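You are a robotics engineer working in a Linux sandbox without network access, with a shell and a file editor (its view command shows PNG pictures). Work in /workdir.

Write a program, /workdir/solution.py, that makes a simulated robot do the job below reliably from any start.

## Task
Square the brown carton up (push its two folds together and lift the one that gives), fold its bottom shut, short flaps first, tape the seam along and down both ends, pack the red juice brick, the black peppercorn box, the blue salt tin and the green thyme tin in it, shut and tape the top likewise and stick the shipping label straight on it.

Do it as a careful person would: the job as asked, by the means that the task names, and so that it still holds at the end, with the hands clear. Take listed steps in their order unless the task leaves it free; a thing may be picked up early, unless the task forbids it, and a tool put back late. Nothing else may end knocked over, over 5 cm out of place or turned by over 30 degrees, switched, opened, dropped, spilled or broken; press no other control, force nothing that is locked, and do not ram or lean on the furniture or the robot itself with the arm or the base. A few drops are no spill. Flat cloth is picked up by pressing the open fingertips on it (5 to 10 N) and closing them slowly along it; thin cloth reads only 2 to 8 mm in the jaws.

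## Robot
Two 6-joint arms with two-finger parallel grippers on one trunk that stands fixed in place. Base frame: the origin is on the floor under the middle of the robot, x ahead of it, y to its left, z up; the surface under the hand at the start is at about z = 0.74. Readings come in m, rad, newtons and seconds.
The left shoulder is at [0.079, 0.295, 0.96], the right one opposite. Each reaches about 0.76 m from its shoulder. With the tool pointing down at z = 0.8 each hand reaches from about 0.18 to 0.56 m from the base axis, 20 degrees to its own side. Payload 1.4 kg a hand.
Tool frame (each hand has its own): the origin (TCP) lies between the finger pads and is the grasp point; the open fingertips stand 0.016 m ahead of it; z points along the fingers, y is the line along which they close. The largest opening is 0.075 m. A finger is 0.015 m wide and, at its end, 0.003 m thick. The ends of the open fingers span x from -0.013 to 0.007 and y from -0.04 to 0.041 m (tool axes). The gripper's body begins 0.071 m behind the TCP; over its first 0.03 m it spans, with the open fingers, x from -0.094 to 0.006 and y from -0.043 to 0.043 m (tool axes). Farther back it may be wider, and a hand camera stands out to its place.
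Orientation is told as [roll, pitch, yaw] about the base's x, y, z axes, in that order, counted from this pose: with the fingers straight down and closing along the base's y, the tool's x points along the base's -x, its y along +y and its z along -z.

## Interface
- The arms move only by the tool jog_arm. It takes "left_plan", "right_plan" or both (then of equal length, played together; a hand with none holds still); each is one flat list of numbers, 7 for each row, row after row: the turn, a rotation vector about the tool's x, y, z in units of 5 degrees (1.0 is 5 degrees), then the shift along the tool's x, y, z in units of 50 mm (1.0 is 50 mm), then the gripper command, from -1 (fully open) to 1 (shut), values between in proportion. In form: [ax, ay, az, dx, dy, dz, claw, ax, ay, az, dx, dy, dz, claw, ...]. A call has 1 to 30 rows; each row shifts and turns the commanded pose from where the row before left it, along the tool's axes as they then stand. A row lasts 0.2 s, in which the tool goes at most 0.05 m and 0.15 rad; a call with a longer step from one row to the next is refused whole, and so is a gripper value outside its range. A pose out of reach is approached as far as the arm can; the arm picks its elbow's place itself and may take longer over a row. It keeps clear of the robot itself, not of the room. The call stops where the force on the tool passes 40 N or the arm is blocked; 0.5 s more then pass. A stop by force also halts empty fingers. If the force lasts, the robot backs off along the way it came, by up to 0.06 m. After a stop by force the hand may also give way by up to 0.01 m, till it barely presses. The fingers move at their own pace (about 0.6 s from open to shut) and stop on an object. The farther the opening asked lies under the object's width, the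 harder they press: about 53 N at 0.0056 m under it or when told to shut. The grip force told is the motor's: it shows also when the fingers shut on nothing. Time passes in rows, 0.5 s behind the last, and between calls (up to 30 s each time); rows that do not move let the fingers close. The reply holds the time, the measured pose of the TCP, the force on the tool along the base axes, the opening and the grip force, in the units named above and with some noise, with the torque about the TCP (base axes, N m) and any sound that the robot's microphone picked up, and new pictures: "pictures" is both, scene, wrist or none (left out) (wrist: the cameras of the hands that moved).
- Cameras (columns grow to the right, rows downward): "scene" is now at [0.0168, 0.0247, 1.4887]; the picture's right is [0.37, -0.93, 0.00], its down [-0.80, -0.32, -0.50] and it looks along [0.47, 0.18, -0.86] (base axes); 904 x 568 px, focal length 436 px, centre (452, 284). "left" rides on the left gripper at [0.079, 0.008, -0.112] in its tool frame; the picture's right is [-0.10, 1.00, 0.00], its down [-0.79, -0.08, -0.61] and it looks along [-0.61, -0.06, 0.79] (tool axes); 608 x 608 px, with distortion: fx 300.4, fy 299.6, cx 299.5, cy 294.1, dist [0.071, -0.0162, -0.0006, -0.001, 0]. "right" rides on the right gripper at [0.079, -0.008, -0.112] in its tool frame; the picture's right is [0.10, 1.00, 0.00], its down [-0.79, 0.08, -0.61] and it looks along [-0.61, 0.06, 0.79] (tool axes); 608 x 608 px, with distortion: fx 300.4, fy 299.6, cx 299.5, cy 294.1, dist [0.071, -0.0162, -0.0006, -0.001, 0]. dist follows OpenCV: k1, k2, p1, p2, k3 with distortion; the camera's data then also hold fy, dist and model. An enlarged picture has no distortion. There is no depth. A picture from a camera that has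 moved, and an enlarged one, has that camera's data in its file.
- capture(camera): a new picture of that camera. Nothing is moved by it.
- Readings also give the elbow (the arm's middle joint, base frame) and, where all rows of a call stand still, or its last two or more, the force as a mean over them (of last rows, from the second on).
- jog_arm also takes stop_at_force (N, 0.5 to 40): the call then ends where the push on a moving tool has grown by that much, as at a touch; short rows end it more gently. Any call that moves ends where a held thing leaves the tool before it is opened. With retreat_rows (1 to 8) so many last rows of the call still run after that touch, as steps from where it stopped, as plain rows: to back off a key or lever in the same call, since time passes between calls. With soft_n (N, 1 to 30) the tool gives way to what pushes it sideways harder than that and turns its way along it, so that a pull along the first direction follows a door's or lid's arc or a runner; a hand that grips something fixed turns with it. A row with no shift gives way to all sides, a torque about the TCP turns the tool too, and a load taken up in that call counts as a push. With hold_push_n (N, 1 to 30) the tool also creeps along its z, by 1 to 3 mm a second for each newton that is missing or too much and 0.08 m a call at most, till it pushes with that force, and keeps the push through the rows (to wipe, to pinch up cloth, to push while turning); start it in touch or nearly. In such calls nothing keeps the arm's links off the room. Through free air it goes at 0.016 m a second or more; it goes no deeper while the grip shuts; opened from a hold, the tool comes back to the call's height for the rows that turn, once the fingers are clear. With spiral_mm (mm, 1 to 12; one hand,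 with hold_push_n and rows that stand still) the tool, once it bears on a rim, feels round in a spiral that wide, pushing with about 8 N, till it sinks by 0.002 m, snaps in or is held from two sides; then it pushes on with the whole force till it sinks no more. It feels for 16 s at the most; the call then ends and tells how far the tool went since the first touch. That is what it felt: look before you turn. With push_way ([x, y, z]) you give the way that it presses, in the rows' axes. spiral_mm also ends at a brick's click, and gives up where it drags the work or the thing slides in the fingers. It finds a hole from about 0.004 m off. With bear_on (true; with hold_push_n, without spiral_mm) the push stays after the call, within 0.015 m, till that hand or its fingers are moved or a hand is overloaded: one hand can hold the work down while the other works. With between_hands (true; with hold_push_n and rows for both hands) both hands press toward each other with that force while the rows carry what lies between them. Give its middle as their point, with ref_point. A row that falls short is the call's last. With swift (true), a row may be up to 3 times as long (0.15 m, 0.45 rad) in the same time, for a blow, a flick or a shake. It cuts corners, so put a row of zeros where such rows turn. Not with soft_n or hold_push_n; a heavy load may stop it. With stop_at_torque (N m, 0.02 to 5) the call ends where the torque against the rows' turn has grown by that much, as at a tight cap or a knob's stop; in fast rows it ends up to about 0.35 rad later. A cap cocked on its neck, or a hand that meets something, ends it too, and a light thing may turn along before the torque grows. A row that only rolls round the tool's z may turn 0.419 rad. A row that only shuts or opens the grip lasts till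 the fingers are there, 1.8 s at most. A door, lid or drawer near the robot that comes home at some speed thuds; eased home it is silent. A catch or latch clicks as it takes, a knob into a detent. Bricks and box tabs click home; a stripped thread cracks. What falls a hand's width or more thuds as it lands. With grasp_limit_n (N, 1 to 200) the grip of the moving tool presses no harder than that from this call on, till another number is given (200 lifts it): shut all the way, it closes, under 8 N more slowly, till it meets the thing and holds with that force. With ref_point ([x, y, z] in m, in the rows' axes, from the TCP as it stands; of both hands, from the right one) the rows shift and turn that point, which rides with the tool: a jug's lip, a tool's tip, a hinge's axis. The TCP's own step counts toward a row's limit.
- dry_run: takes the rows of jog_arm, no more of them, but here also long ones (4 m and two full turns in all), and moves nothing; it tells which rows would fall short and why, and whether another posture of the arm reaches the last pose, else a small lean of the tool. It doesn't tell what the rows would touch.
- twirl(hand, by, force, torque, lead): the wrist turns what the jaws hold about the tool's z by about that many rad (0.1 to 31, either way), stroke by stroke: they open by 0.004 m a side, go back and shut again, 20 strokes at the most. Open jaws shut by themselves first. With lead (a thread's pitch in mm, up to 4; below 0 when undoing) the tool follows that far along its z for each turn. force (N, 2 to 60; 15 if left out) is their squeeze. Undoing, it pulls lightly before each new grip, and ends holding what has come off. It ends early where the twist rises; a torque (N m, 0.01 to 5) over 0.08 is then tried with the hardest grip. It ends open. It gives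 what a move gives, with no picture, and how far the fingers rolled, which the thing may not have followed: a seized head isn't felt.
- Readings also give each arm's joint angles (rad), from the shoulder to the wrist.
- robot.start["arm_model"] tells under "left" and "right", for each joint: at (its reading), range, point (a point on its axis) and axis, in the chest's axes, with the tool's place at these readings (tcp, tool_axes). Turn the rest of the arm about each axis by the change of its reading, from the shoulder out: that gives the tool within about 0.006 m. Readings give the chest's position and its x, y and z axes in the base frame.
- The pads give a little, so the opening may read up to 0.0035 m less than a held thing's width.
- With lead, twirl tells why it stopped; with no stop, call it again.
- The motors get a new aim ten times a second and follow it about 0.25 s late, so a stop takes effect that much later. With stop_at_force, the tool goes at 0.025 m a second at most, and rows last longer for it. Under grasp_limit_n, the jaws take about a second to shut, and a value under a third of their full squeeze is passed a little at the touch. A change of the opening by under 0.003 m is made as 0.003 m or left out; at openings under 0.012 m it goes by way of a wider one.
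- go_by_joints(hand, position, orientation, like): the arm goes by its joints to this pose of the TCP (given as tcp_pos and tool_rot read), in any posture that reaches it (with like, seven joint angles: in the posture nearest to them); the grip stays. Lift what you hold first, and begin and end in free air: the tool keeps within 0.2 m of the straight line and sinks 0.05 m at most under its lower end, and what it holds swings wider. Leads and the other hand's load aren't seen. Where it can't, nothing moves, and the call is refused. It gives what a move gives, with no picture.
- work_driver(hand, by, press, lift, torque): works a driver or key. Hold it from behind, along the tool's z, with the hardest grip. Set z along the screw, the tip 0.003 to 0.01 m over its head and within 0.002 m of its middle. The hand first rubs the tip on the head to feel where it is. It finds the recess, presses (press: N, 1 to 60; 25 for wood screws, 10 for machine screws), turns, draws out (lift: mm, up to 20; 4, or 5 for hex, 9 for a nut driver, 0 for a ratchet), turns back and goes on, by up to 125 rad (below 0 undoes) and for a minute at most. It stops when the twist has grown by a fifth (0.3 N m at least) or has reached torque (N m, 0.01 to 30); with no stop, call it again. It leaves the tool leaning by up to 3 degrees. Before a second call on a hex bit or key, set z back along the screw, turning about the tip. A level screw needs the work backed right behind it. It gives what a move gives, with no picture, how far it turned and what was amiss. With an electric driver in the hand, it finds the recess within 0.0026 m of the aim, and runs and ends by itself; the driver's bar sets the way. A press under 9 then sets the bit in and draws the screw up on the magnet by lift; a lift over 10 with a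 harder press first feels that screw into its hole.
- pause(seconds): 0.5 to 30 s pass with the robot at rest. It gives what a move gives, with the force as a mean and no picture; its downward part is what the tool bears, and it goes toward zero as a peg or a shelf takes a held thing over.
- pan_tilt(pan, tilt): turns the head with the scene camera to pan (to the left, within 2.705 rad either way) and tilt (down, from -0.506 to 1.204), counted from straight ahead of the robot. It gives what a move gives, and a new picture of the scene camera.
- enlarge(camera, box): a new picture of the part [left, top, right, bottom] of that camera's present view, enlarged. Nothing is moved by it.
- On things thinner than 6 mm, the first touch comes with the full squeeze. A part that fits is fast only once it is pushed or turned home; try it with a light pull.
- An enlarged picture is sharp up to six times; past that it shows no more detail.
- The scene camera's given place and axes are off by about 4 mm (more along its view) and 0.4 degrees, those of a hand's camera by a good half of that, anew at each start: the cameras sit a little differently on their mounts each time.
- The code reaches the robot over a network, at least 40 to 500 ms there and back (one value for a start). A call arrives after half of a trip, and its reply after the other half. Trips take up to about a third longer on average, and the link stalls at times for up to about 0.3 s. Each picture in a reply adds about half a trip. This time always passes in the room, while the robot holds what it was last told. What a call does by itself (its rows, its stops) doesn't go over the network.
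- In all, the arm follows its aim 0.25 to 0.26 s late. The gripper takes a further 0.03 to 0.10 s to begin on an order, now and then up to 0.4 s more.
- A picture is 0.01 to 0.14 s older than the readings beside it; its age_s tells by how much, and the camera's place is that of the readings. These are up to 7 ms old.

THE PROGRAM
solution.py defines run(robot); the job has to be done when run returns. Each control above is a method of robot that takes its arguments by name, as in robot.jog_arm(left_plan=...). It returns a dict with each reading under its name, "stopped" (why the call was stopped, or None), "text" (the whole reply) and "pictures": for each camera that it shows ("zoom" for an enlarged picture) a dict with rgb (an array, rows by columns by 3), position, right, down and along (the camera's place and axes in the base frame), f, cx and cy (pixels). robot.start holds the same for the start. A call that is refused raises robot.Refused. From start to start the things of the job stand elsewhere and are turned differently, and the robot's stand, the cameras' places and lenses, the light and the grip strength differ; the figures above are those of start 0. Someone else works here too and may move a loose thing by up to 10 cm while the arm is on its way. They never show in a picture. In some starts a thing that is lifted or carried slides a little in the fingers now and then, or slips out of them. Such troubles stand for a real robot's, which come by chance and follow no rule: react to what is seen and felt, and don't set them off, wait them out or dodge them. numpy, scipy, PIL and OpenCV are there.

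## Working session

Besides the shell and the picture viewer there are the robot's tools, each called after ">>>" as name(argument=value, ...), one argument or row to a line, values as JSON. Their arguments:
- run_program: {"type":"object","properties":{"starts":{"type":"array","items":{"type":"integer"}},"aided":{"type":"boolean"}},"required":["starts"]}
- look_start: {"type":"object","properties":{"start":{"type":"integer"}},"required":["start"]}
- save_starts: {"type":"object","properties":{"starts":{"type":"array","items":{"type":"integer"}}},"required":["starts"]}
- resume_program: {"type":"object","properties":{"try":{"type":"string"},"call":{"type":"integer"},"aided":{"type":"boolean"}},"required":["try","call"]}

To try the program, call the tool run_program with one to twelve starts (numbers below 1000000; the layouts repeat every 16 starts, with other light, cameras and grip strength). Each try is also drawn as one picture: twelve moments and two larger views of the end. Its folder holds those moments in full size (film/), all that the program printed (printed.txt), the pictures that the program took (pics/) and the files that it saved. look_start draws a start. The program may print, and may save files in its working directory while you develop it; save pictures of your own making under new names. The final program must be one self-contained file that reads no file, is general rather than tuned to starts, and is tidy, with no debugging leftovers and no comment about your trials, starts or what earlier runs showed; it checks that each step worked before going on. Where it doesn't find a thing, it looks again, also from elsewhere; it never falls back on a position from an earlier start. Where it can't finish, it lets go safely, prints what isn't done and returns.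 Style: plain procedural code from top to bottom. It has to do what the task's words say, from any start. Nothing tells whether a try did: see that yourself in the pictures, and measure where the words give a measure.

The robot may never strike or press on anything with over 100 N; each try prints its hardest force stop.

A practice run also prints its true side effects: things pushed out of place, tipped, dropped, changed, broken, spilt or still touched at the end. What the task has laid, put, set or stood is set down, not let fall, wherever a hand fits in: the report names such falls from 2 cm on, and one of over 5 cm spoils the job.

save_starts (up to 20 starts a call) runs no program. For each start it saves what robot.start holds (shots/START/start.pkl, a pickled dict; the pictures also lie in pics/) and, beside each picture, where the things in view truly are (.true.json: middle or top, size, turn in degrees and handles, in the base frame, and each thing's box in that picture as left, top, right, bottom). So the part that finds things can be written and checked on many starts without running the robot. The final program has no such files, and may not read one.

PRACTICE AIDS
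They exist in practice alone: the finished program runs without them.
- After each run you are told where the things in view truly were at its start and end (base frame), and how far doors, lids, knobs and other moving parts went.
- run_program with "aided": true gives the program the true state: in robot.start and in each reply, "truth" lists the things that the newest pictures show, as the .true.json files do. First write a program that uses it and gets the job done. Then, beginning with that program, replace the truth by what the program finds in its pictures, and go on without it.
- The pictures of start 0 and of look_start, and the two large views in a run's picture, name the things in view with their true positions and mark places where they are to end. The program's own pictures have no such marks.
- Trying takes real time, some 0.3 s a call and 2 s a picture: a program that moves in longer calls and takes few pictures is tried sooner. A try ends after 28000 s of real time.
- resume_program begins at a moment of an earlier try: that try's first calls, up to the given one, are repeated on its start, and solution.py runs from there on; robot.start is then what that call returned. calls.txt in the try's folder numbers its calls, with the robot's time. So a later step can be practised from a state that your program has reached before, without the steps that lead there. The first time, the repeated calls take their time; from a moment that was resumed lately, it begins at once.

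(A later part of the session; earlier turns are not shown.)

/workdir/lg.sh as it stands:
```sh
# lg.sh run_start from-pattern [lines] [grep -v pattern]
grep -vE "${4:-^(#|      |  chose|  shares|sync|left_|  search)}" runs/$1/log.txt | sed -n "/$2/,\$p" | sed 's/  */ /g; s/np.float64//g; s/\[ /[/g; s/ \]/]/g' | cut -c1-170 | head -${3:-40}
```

```bash
cd /workdir && ls src && wc -l src/* && cat b.sh && cat mm.sh && cat dg.sh
```

```text
a_arm.py
b_see.py
c_find.py
d_square.py
e_gun.py
f_fold.py
g_tape.py
h_pack.py
i_label.py
j_run.py
z_dev.py
   303 src/a_arm.py
   134 src/b_see.py
   173 src/c_find.py
   234 src/d_square.py
    67 src/e_gun.py
   176 src/f_fold.py
    89 src/g_tape.py
   104 src/h_pack.py
    46 src/i_label.py
    37 src/j_run.py
    48 src/z_dev.py
  1411 total
# b.sh [last step] [run mark]
L=${1:-99}; [ $# -gt 0 ] && shift; python mk.py src/*.py "$@"; sed -i "s/^LAST = 99/LAST = $L/" solution.py; python -m pyflakes solution.py 2>/dev/null; python -c "import solution"
# mm.sh mark last run... : mock runs, two at a time, one line each
m=$1; l=$2; shift; shift
printf '%s\n' "$@" | OMP_NUM_THREADS=1 OPENBLAS_NUM_THREADS=1 xargs -P2 -I{} sh -c "python mock.py {} $m $l > /tmp/mock_{}.txt 2>&1"
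for r in "$@"; do echo "$r: $(sed 's/  */ /g; s/\[ /[/g; s/ \]/]/g' /tmp/mock_$r.txt | grep -v ^Stopped | tr '\n' '|' | cut -c1-${W:-900})"; done
# dg.sh run_start from [width] [to]: compact digest with choices
sh lg.sh $1 "$2" 900 '^(#|      |  shares|sync|left_|  search|   ft|  roller)' | sed "/${4:-^ZZZ}/q" | sed 's/^ T \([^ ]*\) (\[\([^]]*\)\], \([-0-9]*\).0, \([0-9]*\)) */\1 \2 \3,\4 /; s/^ T \([^ ]*\) None */\1 /; s/ rw:[0-9]*//g; s/== measured/M/; s/front wall err.* K/K/; s/long axis //; s/; the commanded.*//; s/bf:/:/g; s/, /,/g; s/(\([-0-9.]*\))/\1/g; s/\([ ,[(-]\)0\./\1./g' | grep -v "^turn\|^ T \|^(\|^${SKIP:-ZZZ}" | tr '\n' '|' | cut -c1-${3:-2000}; echo
```

```bash
cd /workdir && cat src/f_fold.py
```

```text
# ---- carrying the carton by a flap
def upper_end(K): return int(K[2, 2] > 0)
def carton_path(K, goal):
    """The carton's frames on its way between two places, lifted only if it is to be tipped, and a rating of the room that it has."""
    shape = S['skew'], S['flaps']
    lift = 0.02 if norm(K[2, :3] - goal[2, :3]) > 0.5 else 0.002
    path = [K] + [shifted(resting(between(K, goal, t), *shape), lift * Z) for t in np.linspace(0, 1, 7)] + [goal]
    return path, min([clearance(panels(T, *shape)) for T in path[2::2]] + [inside(at(goal, CORNERS * V(0.065, 0.04, 0.03)))]) / 0.02
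def landing(goal):
    """This frame for the carton, or one beside it that is wholly on the table if the carton is tipped on its way there."""
    tipped = norm(S['K'][2, :3] - goal[2, :3]) > 0.5
    return shifted(goal, tipped * max(0.005 - inside(at(goal, CORNERS * V(LENGTH, WIDTH, HEIGHT) / 2)), 0) * S['at']['table'][:3, 0])
def carry_ways(goal, end):
    """The best pinch of each hand on each flap of one end, for the carton's way to this frame."""
    K = S['K']; skew, flaps = S['skew'], S['flaps']; goal = landing(goal); boards = panels(np.eye(4), skew, flaps); path, room = carton_path(K, goal)
    frames = np.array([K] + path + [goal]); moving = stages([(T, skew, flaps) for T in frames])
    for k in range(4 + 4 * end, 8 + 4 * end):
        F, half = boards[k]
        def way(*how):
            T = pinch(half[0], *how); back = shifted(T, -0.05 * T[:3, 2])
            return F @ np.array([back] + [T] * len(path) + [back])
        options = ways(way, (1, -1), (45, 60, 30, 75, 15, 90, 0, 105, -15), (0, 0.025, 0.05), (1, -1))
        for hand in HANDS:
            poses, rating = pick(hand, frames, options, 0.012, width=0.03, skip=['arm'], carton=moving[:k] + moving[k + 1:])
            yield poses, min(room, rating) - 0.1 * (flaps[end, k % 4] > -20 * D) - 0.3 * (flaps[end, k % 4] > 15 * D), hand
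def move_carton(goal, end):
    """Pinch a flap of one end, and carry the carton to this frame."""
    (near, grip, *way, down, off), _, hand = best(max(carry_ways(goal, end), key=lambda w: w[1]))[0]
    P('  move', hand, np.round(goal[:3, 3], 3), round(heading(goal[:3, 0]) / D), round(_, 2))  # dev
    pinch_flap(hand, near, grip); go(hand, *way); feel_flap(hand); go(hand, down, speed=0.05); servo(hand, down, limit=5); jaws(hand, 0.03)
    loc(np.eye(4), 'down')  # dev
    set_carton(landing(goal), S['skew'], S['flaps']); go(hand, off, speed=0.06)
def bring(goal, slack=1):
    """Bring the standing carton into this frame, unless it is there within so many times the usual."""
    def there(k=1): return S['K'][2, 2] * goal[2, 2] > 0.7 and norm((S['K'] - goal)[:3, 3]) < 0.02 * k and norm((S['K'] - goal)[:3, 0]) < 7 * D * k
    if not there(slack): persist(lambda: move_carton(goal, upper_end(goal)), lambda: measure(4, 6) and there(), 4)
def work(step, done, strict=False):
    """Do a step on the standing carton, which is first brought back to its spot if it has drifted far, or if a try has failed."""
    slacks = iter((2, 1, 1, 1))
    def placed_step(): attempt(bring, S['spot'], next(slacks)); step()
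    persist(placed_step, done, 4, strict)
def standing(x, y, turn, end):
    """The frame of the carton standing with this end up."""
    return resting(frame(rz(turn) @ rx(np.pi * (1 - end)), V(x, y, 1)), S['skew'], S['flaps'])
# ---- folding the flaps of the upper end
def hinge(K, i, way=1):
    """The frame at the middle of an upper flap's hinge: z up, and x inward, or outward for the other way."""
    T, half = panels(K, S['skew'])[i]
    return frame(rz(heading(-way * T[:3, 2])), T[:3, 3] + half[1] * Z)
def on_flap(angle, pitch, roll, camera, side, r, width):
    """The pose, in a hinge's frame, in which the outer finger's pad bears on the flap at this angle; the fingers lean inward by pitch, along the hinge by roll."""
    R = ry(-pitch * D) @ rx(roll * D) @ aim_axes(0, 0, camera * D)
    return frame(R, r * V(np.sin(angle), 0, np.cos(angle)) + BOARD / 2 * V(-np.cos(angle), 0, np.sin(angle)) + side * Y + np.sign(R[0, 1]) * R[:, 1] * width / 2)
def sweep(hand, K, i, states, width, r, pitches, rolls, sides, other=None, away=V(-0.04, 0, 0.07), sense=1, room=0.008):
    """The best way for this hand's outer pad to follow an upper flap through these states of the flaps, and its rating."""
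    angles = np.array([sense * f[upper_end(K), i] for f in states]); angles[0] -= 9 * D
    def way(pitch, roll, side, camera):
        T = [on_flap(a, p, roll, camera, side, r, width) for a, p in zip(angles, np.interp(angles, angles[[0, -1]], pitch))]
        return [shifted(T[0], V(-0.03, 0, 0.015))] + T + [shifted(T[-1], away)]
    moving = stages([(K, S['skew'], f) for f in [states[0], *states, states[-1]]])
    return pick(hand, hinge(K, i, sense), ways(way, pitches, rolls, sides, (90, -90)), room, width=width, touch=['carton'], tips=12, skip=['arm'] * (other is None), carton=moving,
                other=None if other is None else ik(OTHER[hand], other)[0])
def sides(K, flaps): return sorted(flaps, key=lambda i: -hinge(K, i)[1, 3])
def states(flaps, end, which, *rows): return [turned(flaps, end, dict(zip(which, np.array(row) * D))) for row in rows]
def follow(K, jobs, steps, hold=None, sense=1):
    """Let each hand lead its flap through these states, harder while it lags; a job is the flap, the way, the jaws' opening and the force."""
    end = upper_end(K)
    for k, f in enumerate(steps):
        inward = {hand: hinge(K, i, sense)[:3, :3] @ V(np.cos(f[end, i]), 0, -sense * np.sin(f[end, i])) for hand, (i, *_) in jobs.items()}; more = dict.fromkeys(jobs, 0)
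        for _ in range(4):
            aims = {}
            for hand, (i, W, width, force) in jobs.items():
                F = inward[hand] * (min(force, 1 + 2 * k) + more[hand]); aims[hand] = bear(hand, W[k + 1], F, -np.sign(W[k + 1][:3, 1] @ inward[hand]) * Y * width / 2)
                if hold is not None: aims[OTHER[hand]] = bear(OTHER[hand], hold, -F * V(1, 1, 0) - 7 * Z)
            play(aims, 0.07)
            loc(K, 'fold')  # dev
            lags = {hand: dot(W[k + 1][:3, 3] - tip(hand), inward[hand]) for hand, (_, W, *_) in jobs.items()}
            if max(lags.values()) < 0.012: break
            more = {hand: more[hand] + 3 * (lags[hand] > 0.012) for hand in jobs}
        if max(lags.values()) > 0.02: raise Failed('a flap is stuck')
def long_flaps(end, degrees): return some_flaps(end, (0, 2), degrees)
def ends(K): return sorted((1, 3), key=lambda i: hinge(K, i)[0, 3])
ROLLS = (0, 15, -15, 30, -30, 45, -45)
# How a pinched flap goes on from half shut, as its angle, the fingers' pitch and their opening: under the outer finger, or still pinched.
PRESSES = [[(angle, -54 + (last + 54) * part, width) for angle, part, width in ((64, 0.33, 0.018), (76, 0.67, 0.028), (88, 1, 0.035))] for last in (0, -15, -30)]
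TURNS = [[(angle, -angle, 0) for angle in (65, 75, 42)]]
def crease_way(hand, K, flaps, i, other=None):
    """The best way for this hand to pinch an upper flap, turn it halfway in and take it on; beside the other hand it stays pinched."""
    end = upper_end(K); first = [(a, -a, 0) for a in np.linspace(min(flaps[end, i] / D, 45), 54, 5 + 3 * (flaps[end, i] < -20 * D))]
    endings = PRESSES[:1 + 2 * (i % 2)] if other is None else TURNS
    def clear_of(T): return shifted(T, 0.042 * unit(unit(T[:3, 3] * V(1, 0, 1)) - T[:3, 2] / 2))
    def way(roll, side, camera, k):
        T = [on_flap(angle * D, pitch, roll, camera, side, 0.056, width) for angle, pitch, width in first + endings[k]]
        return [clear_of(T[0])] + T + [shifted(T[-1], V(-0.02, 0, 0.075)) if other is None else clear_of(T[-1])]
    yielding = turned(flaps, end, {k: 80 * D for k in (0, 2) if flaps[end, k] > 20 * D})
    moving = stages([(K, S['skew'], turned(yielding, end, {i: angle * D})) for angle, *_ in [first[0], *first, *endings[0], [42]]])
    options = ways(way, ROLLS + (60, -60, 70, -70), (0, 0.02, -0.02, 0.04, -0.04) if i % 2 else (0, 0.04, -0.04, 0.075, -0.075, 0.088, -0.088), (90, -90), range(len(endings)))
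    return *pick(hand, hinge(K, i), options, 0.012, width=0.035 if other is None else 0.006, touch=['carton'], tips=12, skip=['arm'] * (other is None), other=other, carton=moving), hand
def crease_ways(K, flaps, i): return max((crease_way(hand, K, flaps, i) for hand in HANDS), key=lambda w: w[1])
def pinch_flap(hand, near, grip, width=0.04): travel(hand, near, width); go(hand, grip, speed=0.06); servo(hand, grip, limit=4); grab_flap(hand)
def turn_flap(hand, i, way, lever):
    """Turn a pinched upper flap along this way, pressing the carton on the table so far inward of the hinge."""
    for T in way:
        push(hand, T, -7 * Z, point=at(inv(T), at(hinge(S['K'], i), lever, 0, 0))); feel_flap(hand)
        loc(S['K'], 'turn')  # dev
def crease(i):
    """Fold an upper flap in with one hand, and let it spring back to about half shut."""
    end = upper_end(S['K'])
    def crease_flap():
        way, _, hand = best(crease_ways(S['K'], S['flaps'], i))[0]
        pinch_flap(hand, *way[:2]); turn_flap(hand, i, way[2:-4], 0.04 if i % 2 else 0.06)
        for T, (_, _, width) in zip(way[-4:-1], PRESSES[0]):
            for force in (5, 8, 11):
                push(hand, T, -force * Z, widths={hand: width})
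                loc(S['K'], 'press')  # dev
                if tip(hand)[2] - T[2, 3] < 0.01: break
        play({hand: bear(hand, way[-2:-5:-1])}, 0.08); go(hand, way[-1])
        set_carton(S['K'], S['skew'], turned(S['flaps'], end, {k: 43 * D for k in ([i] if i % 2 else (0, 2))}))
    work(crease_flap, lambda: measure(4, some_flaps(end, [i], 12)) and S['flaps'][end, i] > 28 * D)
def locking_ways(K, flaps):
    """The right hand's way down with the far short flap, and the left hand's with the near one and with the left long flap."""
    end = upper_end(K); near, far = ends(K); long = sides(K, (0, 2))[0]; a, b = flaps[end, [near, far]] / D
    steps = states(flaps, end, (near, far), (a, b), (65, b + 3), (80, b + 10), (92, 68), (92, 82), (92, 92))
    way = np.sign(hinge(K, far)[:3, 1] @ hinge(K, long)[:3, 0]); later = states(steps[-1], end, [long], [20], [40], [60])
    R, rating = sweep('right', K, far, steps + later, 0.075, 0.067, [(p, 0) for p in (0, -15)], -way * V(20, 25, 15), way * V(0.034, 0.028), away=0.1 * Z, room=0.004); yield R, rating, steps
    L, rating = sweep('left', K, near, steps, 0.03, 0.05, [(p, p) for p in (45, 55, 35)], ROLLS, way * V(0.012, 0.022), R[4:7]); yield L, rating, steps
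    yield crease_way('left', K, steps[-1], long, ik('right', R[-2:])[0])
def lock_short_flaps():
    """Hold both short flaps down with the right hand's open fingers, and fold the left long flap over them."""
    K = S['K']; end = upper_end(K); near, far = ends(K); long = sides(K, (0, 2))[0]
    (R, _, steps), (L, _, _), (M, _, _) = best(*locking_ways(K, S['flaps']))
    travel('right', R[0], 0.075); travel('left', L[0], 0.03); servo('right', R[1])
    follow(K, {'left': (near, L, 0.03, 5), 'right': (far, R, 0.075, 3)}, steps)
    push('right', R[-2], -4 * Z); go('left', L[-1]); set_carton(K, S['skew'], steps[-1])
    loc(K, 'held')  # dev
    pinch_flap('left', *M[:2]); turn_flap('left', long, M[2:-4], 0.02); go('right', R[-1]); turn_flap('left', long, M[-4:-2], 0.03)
    set_carton(K, S['skew'], turned(S['flaps'], end, {long: 37 * D, near: 86 * D, far: 86 * D})); park('right')
    turn_flap('left', long, M[[-4, -2]], 0); push('left', M[-2], 0 * Z); jaws('left', 0.02); go('left', M[-1])
def shut_end():
    """Fold the upper end shut, short flaps first."""
    end = upper_end(S['K']); left, right = sides(S['K'], (0, 2))
    for i in ends(S['K']): crease(i)
    mark('creased%d' % end)  # dev
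    work(lock_short_flaps, lambda: measure(2, some_flaps(end, [left], 10)) and S['flaps'][end, left] > 22 * D and S['flaps'][end, [1, 3]].min() > 75 * D)
    mark('locked%d' % end)  # dev
    crease(right)
# ---- turning the carton over
def clasp(side, way, along):
    """A pose in the carton's frame with the open fingertips on a long wall; the fingers slant a little toward a heading in that wall."""
    z = V(np.cos(way * D), 0, np.sin(way * D)) * np.sin(14 * D) - side * np.cos(14 * D) * Y
    return frame(axes(z, side * Y), V(along, side * (WIDTH / 2 + BOARD + 0.001), 0.01))
def tipping_ways(spot):
    """The carton's way to this place, and on over its far end; and each hand's best clasp for that."""
    K = S['K']; ahead = np.sign(K[0, 0]); square = frame(rz(heading(spot[:3, 0]) - heading(ahead * K[:3, 0])) @ K[:3, :3], V(*spot[:2, 3], K[2, 3]))
    path, room = carton_path(square, resting(square @ frame(ry(-ahead * 90 * D), 0 * Z), S['skew'], S['flaps'])); yield path[-1], room
    for hand, side in zip(HANDS, np.sign(K[1, 1]) * V(1, -1)):
        def way(toward):
            T = clasp(side, toward, -0.03 * ahead); back = shifted(T, side * 0.03 * Y); W = [G @ T for G in path]
            return [frame(W[0][:3, :3], at(K, p[:3, 3])) for p in (back, T)] + W + [path[-1] @ back]
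        yield pick(hand, np.eye(4), ways(way, range(0, 360, 10)), 0.012, width=0.04, skip=['arm', 'carton'])
def tip_over():
    """Take the carton between both hands by its long walls, and lay it on its far end."""
    places = list(itertools.product(np.arange(0.37, 0.52, 0.03), (0, 0.02, -0.02), V(0, 3, -3, 6, -6) * D))
    spot, rating = make_room(lambda T: (r for _, r in tipping_ways(T)), [place(*p) for p in places], [norm(V(x - 0.43, y)) + abs(t) / 2 for x, y, t in places])
    (goal, _), (L, _), (R, _) = best(*tipping_ways(spot))
    P('  tip', np.round(spot[:2, 3], 3), rating)  # dev
    def hold(k, force, speed=0.08):
        F = force * unit((L[k] - R[k])[:3, 3]); play({'left': bear('left', L[k], -F), 'right': bear('right', R[k], F)}, speed)
        loc(np.eye(4), k)  # dev
    travel('left', L[0], 0.04); travel('right', R[0], 0.04)
    for hand, W in zip(HANDS, (L, R)): servo(hand, between(W[0], W[1], 0.5))
    hold(1, 5, 0.03); hold(2, 6, 0.04); hold(2, 9)
    if abs(norm(tip('left') - tip('right')) - WIDTH - 2 * BOARD) > 0.015: raise Failed('the carton is not between the hands')
    for k in range(3, len(L) - 1): hold(k, 9)
    hold(-2, 0, 0.03); play({'left': bear('left', L[-1]), 'right': bear('right', R[-1])}, 0.06)
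    set_carton(goal, S['skew'], S['flaps'])
```

```bash
cd /workdir && cat src/a_arm.py
```

```text
import itertools
import re
import cv2
import numpy as np
from scipy.spatial.transform import Rotation
HANDS = ('left', 'right')
OTHER = {'left': 'right', 'right': 'left'}
TABLE = 0.74
D = np.pi / 180
S = {}
class Failed(Exception): pass
def V(*a): return np.array(a, float)
X, Y, Z = np.eye(3)
DOWN = np.diag([-1., 1., -1.])
def norm(v): return np.linalg.norm(v, axis=-1)
def unit(v): return np.asarray(v, float) / norm(v)[..., None]
def expm(w): return cv2.Rodrigues(np.asarray(w, float))[0]
def logm(R): return Rotation.from_matrix(R).as_rotvec()
def rx(a): return expm(X * a)
def ry(a): return expm(Y * a)
def rz(a): return expm(Z * a)
def wrap(a): return (a + np.pi) % (2 * np.pi) - np.pi
def heading(v): return np.arctan2(v[1], v[0])
def level(a): return V(np.cos(a), np.sin(a), 0)
def axes(z, x):
    z = unit(z); x = unit(np.asarray(x, float) - np.dot(x, z) * z)
    return np.column_stack([x, np.cross(z, x), z])
def frame(R, p):
    T = np.eye(4); T[:3, :3] = R; T[:3, 3] = p
    return T
def inv(T): return frame(T[:3, :3].T, -T[:3, :3].T @ T[:3, 3])
def at(T, *p): return np.asarray(p[0] if len(p) == 1 else p, float) @ T[:3, :3].T + T[:3, 3]
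def shifted(T, d): return frame(T[:3, :3], T[:3, 3] + d)
def between(a, b, t): return frame(a[:3, :3] @ expm(logm(a[:3, :3].T @ b[:3, :3]) * t), a[:3, 3] + (b[:3, 3] - a[:3, 3]) * t)
# ---- the arms; a pose is the frame of the fingertips
BASE = {'left': V(0.06, 0.3, 0.96), 'right': V(0.06, -0.3, 0.96)}
UPPER, FORE, FORE_BEND, LINK = 0.264, np.hypot(0.245, 0.06), np.arctan2(0.06, 0.245), 0.074
TCP = V(0, 0, -0.016)
WRIST = V(-0.044, 0, -0.1823)
LOW = V(-2.58, -1.535, 0.035, -1.535, -1.535, -2.059)
HIGH = V(2.58, 2.059, 3.054, 1.535, 1.535, 2.059)
STIFF = V(80, 80, 80, 10, 10, 10)
SAG = 0.12
S['fix'] = {h: np.zeros(24) for h in HANDS}
def dot(a, b): return np.sum(a * b, -1)
def ideal_joints(hand, T):
    T = np.asarray(T); x, z = T[..., :3, 0], T[..., :3, 2]
    w = T[..., :3, 3] + T[..., :3, :3] @ WRIST - BASE[hand]
    turn = np.arctan2(w[..., 1], w[..., 0])
    out = np.stack([np.cos(turn), np.sin(turn), 0 * turn], -1)
    swing = np.arcsin(np.clip(dot(z, np.cross(Z, out)), -1, 1))
    dip = np.arctan2(-z[..., 2], dot(z, out))
    r, h = dot(w, out) - 0.02 - LINK * np.cos(dip), w[..., 2] + LINK * np.sin(dip)
    d = np.hypot(r, h)
    bend = np.arccos(np.clip((d * d - UPPER ** 2 - FORE ** 2) / (2 * UPPER * FORE), -1, 1))
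    shoulder = np.arctan2(r, h) - np.arctan2(FORE * np.sin(bend), UPPER + FORE * np.cos(bend))
    x0 = -np.sin(dip)[..., None] * out - np.cos(dip)[..., None] * Z
    q = np.stack([turn, shoulder, bend + FORE_BEND, wrap(dip + np.pi / 2 - shoulder - bend - FORE_BEND), swing, np.arctan2(dot(np.cross(x0, x), z), dot(x0, x))], -1)
    return q, d
def ideal_links(hand, q):
    q = np.asarray(q, float)[..., None]; c, s = np.cos, np.sin
    out = c(q[..., 0, :]) * X + s(q[..., 0, :]) * Y
    lean = lambda a: s(a) * out + c(a) * Z
    a = q[..., 1, :] + q[..., 2, :]; b = a + q[..., 3, :]
    shoulder = BASE[hand] + 0.02 * out
    elbow = shoulder + UPPER * lean(q[..., 1, :])
    f = elbow + FORE * lean(a - FORE_BEND); w = f + LINK * lean(b)
    z = lean(b) * c(q[..., 4, :]) + np.cross(Z, out) * s(q[..., 4, :]); x0 = lean(b + np.pi / 2)
    x = x0 * c(q[..., 5, :]) + np.cross(z, x0) * s(q[..., 5, :])
    T = np.zeros(q.shape[:-2] + (4, 4)); T[..., 3, 3] = 1
    T[..., :3, :3] = np.stack([x, np.cross(z, x), z], -1); T[..., :3, 3] = w - T[..., :3, :3] @ WRIST
    balls = [shoulder + (elbow - shoulder) * t for t in (0.5, 0.75, 1)] + [f - t * lean(a) for t in (0.22, 0.16, 0.11, 0.055, 0)] + [w - 0.062 * x0, (w + f) / 2 - 0.03 * x0]
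    return T, np.stack(balls, -2)
ARM_RADII = V(0.05, 0.05, 0.05, 0.048, 0.042, 0.038, 0.036, 0.04, 0.042, 0.03)
def nudge(x): return frame(expm(x[:3]), x[3:])
def slack(q, fix):
    """How far the joints truly stand from their readings: a fixed part and the sag under the arm's weight."""
    a = q[..., 1] + q[..., 2]; b = a + q[..., 3]
    wrist = 1.1 * np.sin(b); elbow = wrist + 4.4 * np.sin(a - FORE_BEND)
    load = np.stack([0 * a, elbow + 7.8 * np.sin(q[..., 1]), elbow, wrist, 0.43 * np.cos(b) * np.sin(q[..., 4]), 0 * a], -1)
    return fix[:6] + (SAG + fix[6:12]) * load / STIFF
def seat(hand, fix): return shifted(nudge(fix[12:18]), BASE[hand] - expm(fix[12:15]) @ BASE[hand])
def links(hand, q, fix=None):
    """True poses for joint readings, and the middles of the balls that cover the arm."""
    fix = S['fix'][hand] if fix is None else fix; q = np.asarray(q, float)
    T, arm = ideal_links(hand, q + slack(q, fix)); B = seat(hand, fix)
    return B @ T, at(B, arm)
def fk(hand, q): return links(hand, q)[0]
def ik(hand, T):
    """Joint readings for true poses, and how far (rad) they keep from the arm's limits."""
    q, d = ideal_joints(hand, inv(seat(hand, S['fix'][hand])) @ np.asarray(T)); q = q - slack(q - slack(q, S['fix'][hand]), S['fix'][hand])
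    return q, np.minimum(np.minimum(q - LOW, HIGH - q).min(-1), (UPPER + FORE - d) * 10)
FINGER = np.array([(0.002, 0.001, -0.003, 0.003), (-0.008, 0.001, -0.003, 0.003), (0.001, 0.002, -0.016, 0.004), (-0.014, 0.002, -0.016, 0.004), (0, 0.003, -0.031, 0.005), (-0.022, 0.003, -0.031, 0.005),
                   (-0.002, 0.007, -0.051, 0.008), (-0.02, 0.007, -0.051, 0.008), (-0.038, 0.007, -0.051, 0.008), (-0.058, 0.009, -0.066, 0.01), (-0.006, 0.014, -0.076, 0.014), (-0.04, 0.014, -0.076, 0.014), (-0.078, 0.012, -0.079, 0.013)])
PALM = np.array([(-0.044, 0, -0.182, 0.033), (-0.044, 0, -0.146, 0.031), (0.085, 0, -0.138, 0.02), (0.055, 0, -0.143, 0.013), (0.033, 0, -0.145, 0.012), (0.01, 0, -0.147, 0.012)]
                + [(x, y, -0.103, 0.017) for x in (-0.078, -0.044, -0.01) for y in (-0.028, 0, 0.028)])
def hand_balls(width, held=None):
    one = FINGER + V(0, width / 2, 0, 0)
    return np.vstack([np.stack([one, one * V(1, -1, 1, 1)], 1).reshape(-1, 4), PALM] + ([] if held is None else [held]))
def balls(hand, q, width=None):
    T, arm = links(hand, q)
    b = hand_balls(S['width'][hand] if width is None else width, S['held'][hand])
    return np.concatenate([b[:, :3] @ np.swapaxes(T[..., :3, :3], -1, -2) + T[..., None, :3, 3], arm], -2), np.r_[b[:, 3], ARM_RADII]
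def carry(hand, T, b): S['held'][hand] = None if b is None else np.column_stack([at(T, b[:, :3]), b[:, 3]])
def box(T, *size): return T, V(*size) / 2
def box_gap(b, P):
    d = np.abs((P - b[0][..., None, :3, 3]) @ b[0][..., :3, :3]) - b[1]
    return norm(np.maximum(d, 0)) + np.minimum(d.max(-1), 0)
BODY = box(frame(np.eye(3), (0, 0, 0.8)), 0.318, 0.86, 0.19)
def gap(hand, q, width=None, touch=(), skip=(), tips=16, other=None, carton=None):
    """The least room (m) round the arm. The fingertips may touch the things in touch; those in skip don't count."""
    P, r = balls(hand, q, width); least = np.full(P.shape[:-2], 1.0)
    for name, boxes in {**S['things'], **({'carton': carton} if carton else {})}.items():
        if name in skip: continue
        k = tips if name in touch else 0
        for b in boxes: least = np.minimum(least, (box_gap(b, P[..., k:, :]) - r[k:]).min(-1))
    if 'arm' not in skip:
        O, o = balls(OTHER[hand], np.reshape([joints(OTHER[hand]), S['aim'][OTHER[hand]]] if other is None else other, (-1, 6))); O, o = O.reshape(-1, 3), np.tile(o, len(O))
        d2 = dot(P, P)[..., None] + dot(O, O) - 2 * P @ O.T
        least = np.minimum(least, (np.sqrt(np.maximum(d2, 0)) - r[:, None] - o).min((-1, -2)) - 0.005)
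    n = len(r) - len(ARM_RADII)
    own = norm(P[..., :n, None, :] - P[..., None, n:n + 3, :]) - r[:n, None] - 0.05; shoulders = norm(P[..., :n, None, :] - np.array(list(BASE.values()))) - r[:n, None] - 0.068
    return np.min([least, own.min((-1, -2)), shoulders.min((-1, -2)), (box_gap(BODY, P) - r).min(-1)], 0)
def jacobian(hand, q, point=V(0, 0, 0)):
    T = fk(hand, q + 1e-4 * np.vstack([np.zeros(6), np.eye(6)]))
    p = T[:, :3, 3] + T[:, :3, :3] @ point
    return np.hstack([p[1:] - p[0], logm(T[1:, :3, :3] @ T[0, :3, :3].T)]).T / 1e-4
def give(hand, q, force, point=V(0, 0, 0)):
    """How far the soft joints yield while the hand pushes with this force, short of where the robot deems the arm blocked."""
    J = jacobian(hand, q, point)[:3]; yielded = J.T @ force / STIFF
    return yielded * min(1, 0.1 / (norm(J @ yielded) + 1e-9))
def droop(hand, Q):
    """How far the joints yield under what the hand holds."""
    return np.array([give(hand, q, *S['load'][hand]) if S['load'][hand] else 0 * q for q in Q])
def felt(hand, point=V(0, 0, 0)):
    q = joints(hand)
    return np.linalg.lstsq(jacobian(hand, q, point)[:3].T / STIFF[:, None], S['aim'][hand] - q, rcond=None)[0]
# ---- calls
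def reading(hand):
    r = S['last']; R = Rotation.from_euler('xyz', r[hand + '_tool_rot']).as_matrix() @ DOWN
    return frame(R, r[hand + '_tcp_pos'] - R @ TCP)
def pose(hand): return fk(hand, joints(hand))
def tip(hand): return pose(hand)[:3, 3]
def joints(hand): return ideal_joints(hand, reading(hand))[0]
def opening(hand): return S['last'][hand + '_opening']
def begin(robot):
    S.update(robot=robot, last=robot.start, n=0, heard='', adrift=set(), held={h: None for h in HANDS}, load={h: None for h in HANDS}, taken={h: None for h in HANDS}, rng=np.random.default_rng(0), head=np.zeros(6), at={}, kind={})
    S['mount'] = {h: inv(reading(h)) @ camera_frame(robot.start['pictures'][h]) for h in HANDS if h in robot.start['pictures']}; S['size'] = 904, 568
    S['aim'], S['sent'] = [{h: joints(h) for h in HANDS} for _ in range(2)]
    S['width'] = {h: min(opening(h), 0.075) for h in HANDS}
    S['things'] = {'table': [box(frame(np.eye(3), (0.5, 0, TABLE - 0.1)), 3, 3, 0.2)], 'plate': [box(frame(np.eye(3), (0, 0, 0.87)), 0.314, 0.82, 0.05)],
                   'mast': [box(frame(np.eye(3), (-0.04, 0, 1.25)), 0.08, 0.08, 0.7)]}
def call(name, **kw):
    S['n'] += 1  # dev
    try: r = getattr(S['robot'], name)(**kw)
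    except S['robot'].Refused as error: raise Failed('the robot refuses: %s' % error)
    if 'left_tcp_pos' in r: S['last'] = r
    S['heard'] += ' '.join(re.findall('heard:(.*)', r['text']))
    truth()  # dev
    return r
def note(hand, sent): S['sent'][hand] = sent; S['aim'][hand] = sent - droop(hand, [sent - droop(hand, [sent])[0]])[0]
def play(ways, speed=0.24, widths=None, rest=0, **kw):
    """Send the arms' aims through lists of joint angles of equal length."""
    S['width'].update(widths or {})
    ways = {h: np.vstack([S['sent'][h], np.clip(w + droop(h, w), LOW + V(0, 0, 0.4, 0, 0, 0) + 0.02, HIGH - 0.02)]) for h, w in ways.items()}
    n = len(next(iter(ways.values()))); fine = np.linspace(0, n - 1, 8 * n - 7)
    along = lambda w, t: np.stack([np.interp(t, np.arange(n), c) for c in w.T], -1)
    cost = np.full(len(fine) - 1, 1e-6)
    for h, w in ways.items():
        Q = along(w, fine); T = fk(h, Q)
        turn = norm(logm(np.swapaxes(T[:-1, :3, :3], 1, 2) @ T[1:, :3, :3]))
        cost = np.max([cost, norm(np.diff(T[:, :3, 3] + T[:, :3, :3] @ TCP, axis=0)) / 0.2 / speed, turn / min(0.14, speed * 1.2), np.abs(np.diff(Q, axis=0)).max(1) / 0.2], 0)
    total = np.r_[0, np.cumsum(cost)]
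    times = np.r_[np.interp(np.linspace(0, total[-1], int(np.ceil(total[-1] * 1.03)) + 1), total, fine), [n - 1] * rest]
    ways = {h: along(w, times) for h, w in ways.items()}
    for i in range(0, len(times) - 1, 30):
        plans = {}
        for h, w in ways.items():
            T = ideal_links(h, w[i:i + 31])[0] @ frame(np.eye(3), TCP); step = np.linalg.inv(T[:-1]) @ T[1:]
            claw = np.full(len(step), np.clip(1 - S['width'][h] / 0.0375, -1, 1))
            plans[h + '_plan'] = np.column_stack([logm(step[:, :3, :3]) / (5 * D), step[:, :3, 3] / 0.05, claw]).ravel().tolist()
        r = call('jog_arm', **plans, **kw)
        for h, w in ways.items(): note(h, w[i:i + 31][-1])
        extra = [l for l in r['text'].split('\n') if not l.startswith(('t:', 'left_', 'right_', 'chest', 'head', 'stops so far', 'left joints', 'right joints'))]  # dev
        P('#%d t=%.1f' % (S['n'], r['t']), ' | '.join('%s p=%s F=%s o=%.4f' % (h[0], tip(h), np.round(felt(h), 1), opening(h)) for h in ways), *extra)  # dev
        if r['stopped'] or 'out of reach' in r['text']:
            P('!!', r['stopped'], *[(np.round(w[i], 2), np.round(w[min(i + int(re.search(r'row (\d+)', r['stopped'] or r['text'])[1]), len(w) - 1)], 2), np.round(joints(h), 2), r[h + '_joint angles']) for h, w in ways.items() if r['stopped']])  # dev
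            bearing = {h: [S['aim'][h]] for h in HANDS if h not in ways and norm(felt(h)) > 3}
            row = min(i + int(re.search(r'row (\d+)', r['stopped'] or r['text'])[1]), len(times) - 1)
            for h in HANDS if r['stopped'] else ways: note(h, joints(h) if r['stopped'] else ways[h][row]); S['adrift'].add(h)
            P('   ft', *[S['last'][h + '_ft_force'] for h in HANDS])  # dev
            if 'left the tool' in r['text'] and all(S['held'][h] is None for h in ways):
                if bearing: play(bearing)
                return play({h: w[row:] for h, w in ways.items()}, speed, **kw)
            short = re.search(r'short by ([\d.]+) m and ([\d.]+) rad', r['text'])
            if r['stopped'] or not short or float(short[1]) > 0.01 or float(short[2]) > 0.15: raise Failed(r['stopped'] or 'out of reach')
            return play({h: w[row + 1:] for h, w in ways.items()}, speed, **kw) if row + 1 < len(times) else r
    return r
def line(hand, poses, start=None, step=0.012):
    """Joint angles along straight lines through the poses."""
    way, a = [], fk(hand, S['aim'][hand]) if start is None else start
    for b in poses:
        n = int(max(norm(b[:3, 3] - a[:3, 3]) / step, norm(logm(a[:3, :3].T @ b[:3, :3])) / 0.08)) + 1
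        way += [between(a, b, (k + 1) / n) for k in range(n)]; a = b
    q, m = ik(hand, way)
    if m.min() < 0: P('UNREACHABLE', hand, q[m.argmin()], m.min())  # dev
    return q
def go(hand, *poses, speed=0.1, width=None, **kw):
    return play({hand: line(hand, poses)}, speed, None if width is None else {hand: width}, **kw)
def jaws(hand, width, **kw): return play({hand: [S['aim'][hand]]}, widths={hand: width}, **kw)
def bear(hand, T, force=0 * Z, point=0 * Z):
    """The aims with which the hand stands at these poses while it pushes with these forces."""
    q = ik(hand, np.reshape(T, (-1, 4, 4)))[0]
    return [a + give(hand, a, f, point) for a, f in zip(q, np.broadcast_to(force, (len(q), 3)))]
def push(hand, T, force, speed=0.06, point=0 * Z, **kw): return play({hand: bear(hand, T, force, point)}, speed, **kw)
def servo(hand, T, times=2, speed=0.06, limit=15):
    """Go to a pose, making up for what the joints lag, with no more than this force."""
    goal = ik(hand, T)[0]; off = S['aim'][hand] - joints(hand)
    for i in range(times):
        if i: off = S['aim'][hand] - goal + 0.9 * (goal - joints(hand))
        force = norm(np.linalg.lstsq(jacobian(hand, goal)[:3].T / STIFF[:, None], off, rcond=None)[0])
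        play({hand: [goal + off * min(1, limit / (force + 1e-9))]}, speed)
def route(hand, a, b, room=0.025, **kw):
    """A free way through joint space from a to b; near its ends it may be as tight as they are."""
    ends = gap(hand, np.array([a, b]), **kw); rng = S['rng']
    def free(u, v):
        Q = np.linspace(u, v, int(np.abs(u - v).max() / 0.04) + 2)
        need = np.minimum(room, np.minimum(ends[0] - 0.002 + 0.05 * norm(Q - a), ends[1] - 0.002 + 0.05 * norm(Q - b)))
        return (gap(hand, Q, **kw) >= need).all()
    if free(a, b): return [b]
    trees = [[(a, None)], [(b, None)]]
    def trace(node): return [] if node is None else trace(node[1]) + [node[0]]
    for k in range(1200):
        one, two = trees[k % 2], trees[1 - k % 2]
        goal = np.clip(a + (b - a) * rng.random() + rng.normal(size=6) * rng.choice([0.2, 0.5, 1.0]) + V(0, -0.2, 0, 0, 0, 0), LOW + V(0.1, 0.8, 0.7, 0.1, 0.3, 0.1), HIGH - V(0.1, 0.1, 0.3, 0.1, 0.3, 0.1))
        near = min(one, key=lambda n: norm(n[0] - goal)); q = near[0] + (goal - near[0]) * min(1, 0.5 / norm(goal - near[0]))
        if not free(near[0], q): continue
        one.append((q, near)); meet = min(two, key=lambda n: norm(n[0] - q))
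        if free(q, meet[0]):
            way = trace(one[-1]) + trace(meet)[::-1]; way = way[::-1] if k % 2 else way
            for _ in range(30):
                way = [p for u, v in zip(way, way[1:]) for p in ([u, (u + v) / 2] if len(way) < 6 else [u])] + [b]
                i, j = sorted(rng.choice(len(way), 2, replace=False))
                if j > i + 1 and free(way[i], way[j]): way = way[:i + 1] + way[j:]
            return way[1:]
    if room > 0.005: return route(hand, a, b, room / 2.5, **kw)
    P('TROUBLE route', np.round(a, 2), np.round(b, 2), ends, why(hand, fk(hand, np.array([a, b])), 0.02, **kw), [f.name for f in __import__('traceback').extract_stack()[-5:-2]])  # dev
    raise Failed('no free way for the %s hand' % hand)
def travel(hand, goal, width=None, speed=0.24, **kw):
    q = ik(hand, goal)[0] if np.ndim(goal) == 2 else goal
    wide = max(S['width'][hand], width or 0) if width is None or norm(q - S['aim'][hand]) < 0.8 else width
    play({hand: route(hand, S['aim'][hand], q, width=wide, **kw)}, speed, None if width is None else {hand: width})
    if hand in S['adrift']: settle(hand, S['sent'][hand]); S['adrift'].remove(hand)
def settle(hand, q):
    """Tell the robot outright where the hand is to stand, as rows only say how it moves."""
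    T = ideal_links(hand, q)[0]; turn = Rotation.from_matrix(T[:3, :3] @ DOWN).as_euler('xyz')
    call('go_by_joints', hand=hand, position=at(T, TCP).tolist(), orientation=turn.tolist(), like=list(S['last'][hand + '_joint angles'])); note(hand, q)
    P('sync', hand, np.round(felt(hand), 1), S['last']['t'], S['last']['text'][:150])  # dev
def ways(make, *ranges):
    """The lists of poses that make gives for all settings, and a small price for those that come later in their ranges."""
    index = list(itertools.product(*[range(len(r)) for r in ranges]))
    WHICH.append([[r[i] for r, i in zip(ranges, k)] for k in index])  # dev
    return np.array([make(*[r[i] for r, i in zip(ranges, k)]) for k in index]), np.sum(index, 1) * 3e-4, WHICH[-1]
def pick(hand, T, options, enough=0.02, **kw):
    """The best of these ways, laid into the frame T, and its room and reach as a share of enough."""
    poses = T @ options[0]; q, m = ik(hand, poses)
    score = np.minimum(m.min(1) * 0.1, (1.5 - np.abs(np.diff(q, axis=1)).max((1, 2), initial=0)) * 0.1); ok = score > 0
    if ok.any(): score[ok] = np.minimum(score[ok], gap(hand, q[ok], **kw).min(1))
    score = np.minimum(score, enough) - ~ok; k = (score - options[1]).argmax()
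    if not S.get('quiet'): P('  chose', hand, options[2][k], round(score[k], 4), why(hand, poses[k], enough, **kw))  # dev
    return poses[k], score[k] / enough
def aim_axes(lean, toward, camera):
    """Fingers tilted by lean from straight down toward a heading, with the camera on the side of another heading."""
    return expm(level(toward - np.pi / 2) * lean) @ rz(camera + np.pi) @ DOWN
def tool(lean, toward, camera, *p):
    """A pose with the fingers tilted from straight down toward a heading, and the camera so far round from that heading, in degrees."""
    return frame(aim_axes(lean * D, toward * D, (toward + camera) * D), p[0] if len(p) == 1 else p)
def place(x, y, turn): return frame(rz(turn), V(x, y, TABLE))
CORNERS = np.array(list(itertools.product((-1, 1), repeat=3)), float)
GRID = np.array(list(itertools.product(np.linspace(-1, 1, 7), np.linspace(-1, 1, 5), [0])))
def clearance(boxes, own='carton'):
    """The least room between these boards and the other things."""
    P = np.vstack([at(T, GRID * half) for T, half in boxes])
    others = [b for name, group in S['things'].items() if name != own for b in group[name == 'table':]]
    O = np.vstack([at(T, CORNERS * half) for T, half in others])
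    return min([box_gap(b, P).min() for b in others] + [box_gap(b, O).min() for b in boxes])
def inside(P):
    """How far these points keep from the table's edges."""
    return (TOP[1][:2] - np.abs(at(inv(S['at']['table']), P)[..., :2])).min()
def search(rate, choices, prices):
    """The choice with the best rating less its price; a rating is 1 at most."""
    best = -np.inf, None
    quiet = S.get('quiet'); S['quiet'] = True  # dev
    for k in np.argsort(prices):
        if 1 - prices[k] <= best[0]: break
        worst = 1
        for r in rate(choices[k]):
            worst = min(worst, r)
            if worst - prices[k] <= best[0]: break
        else: best = worst - prices[k], choices[k], worst
    S['quiet'] = quiet  # dev
    if not quiet: P('  search', np.round(best[2], 2), 'price %.2f' % (best[2] - best[0]))  # dev
    return best[1:]
```

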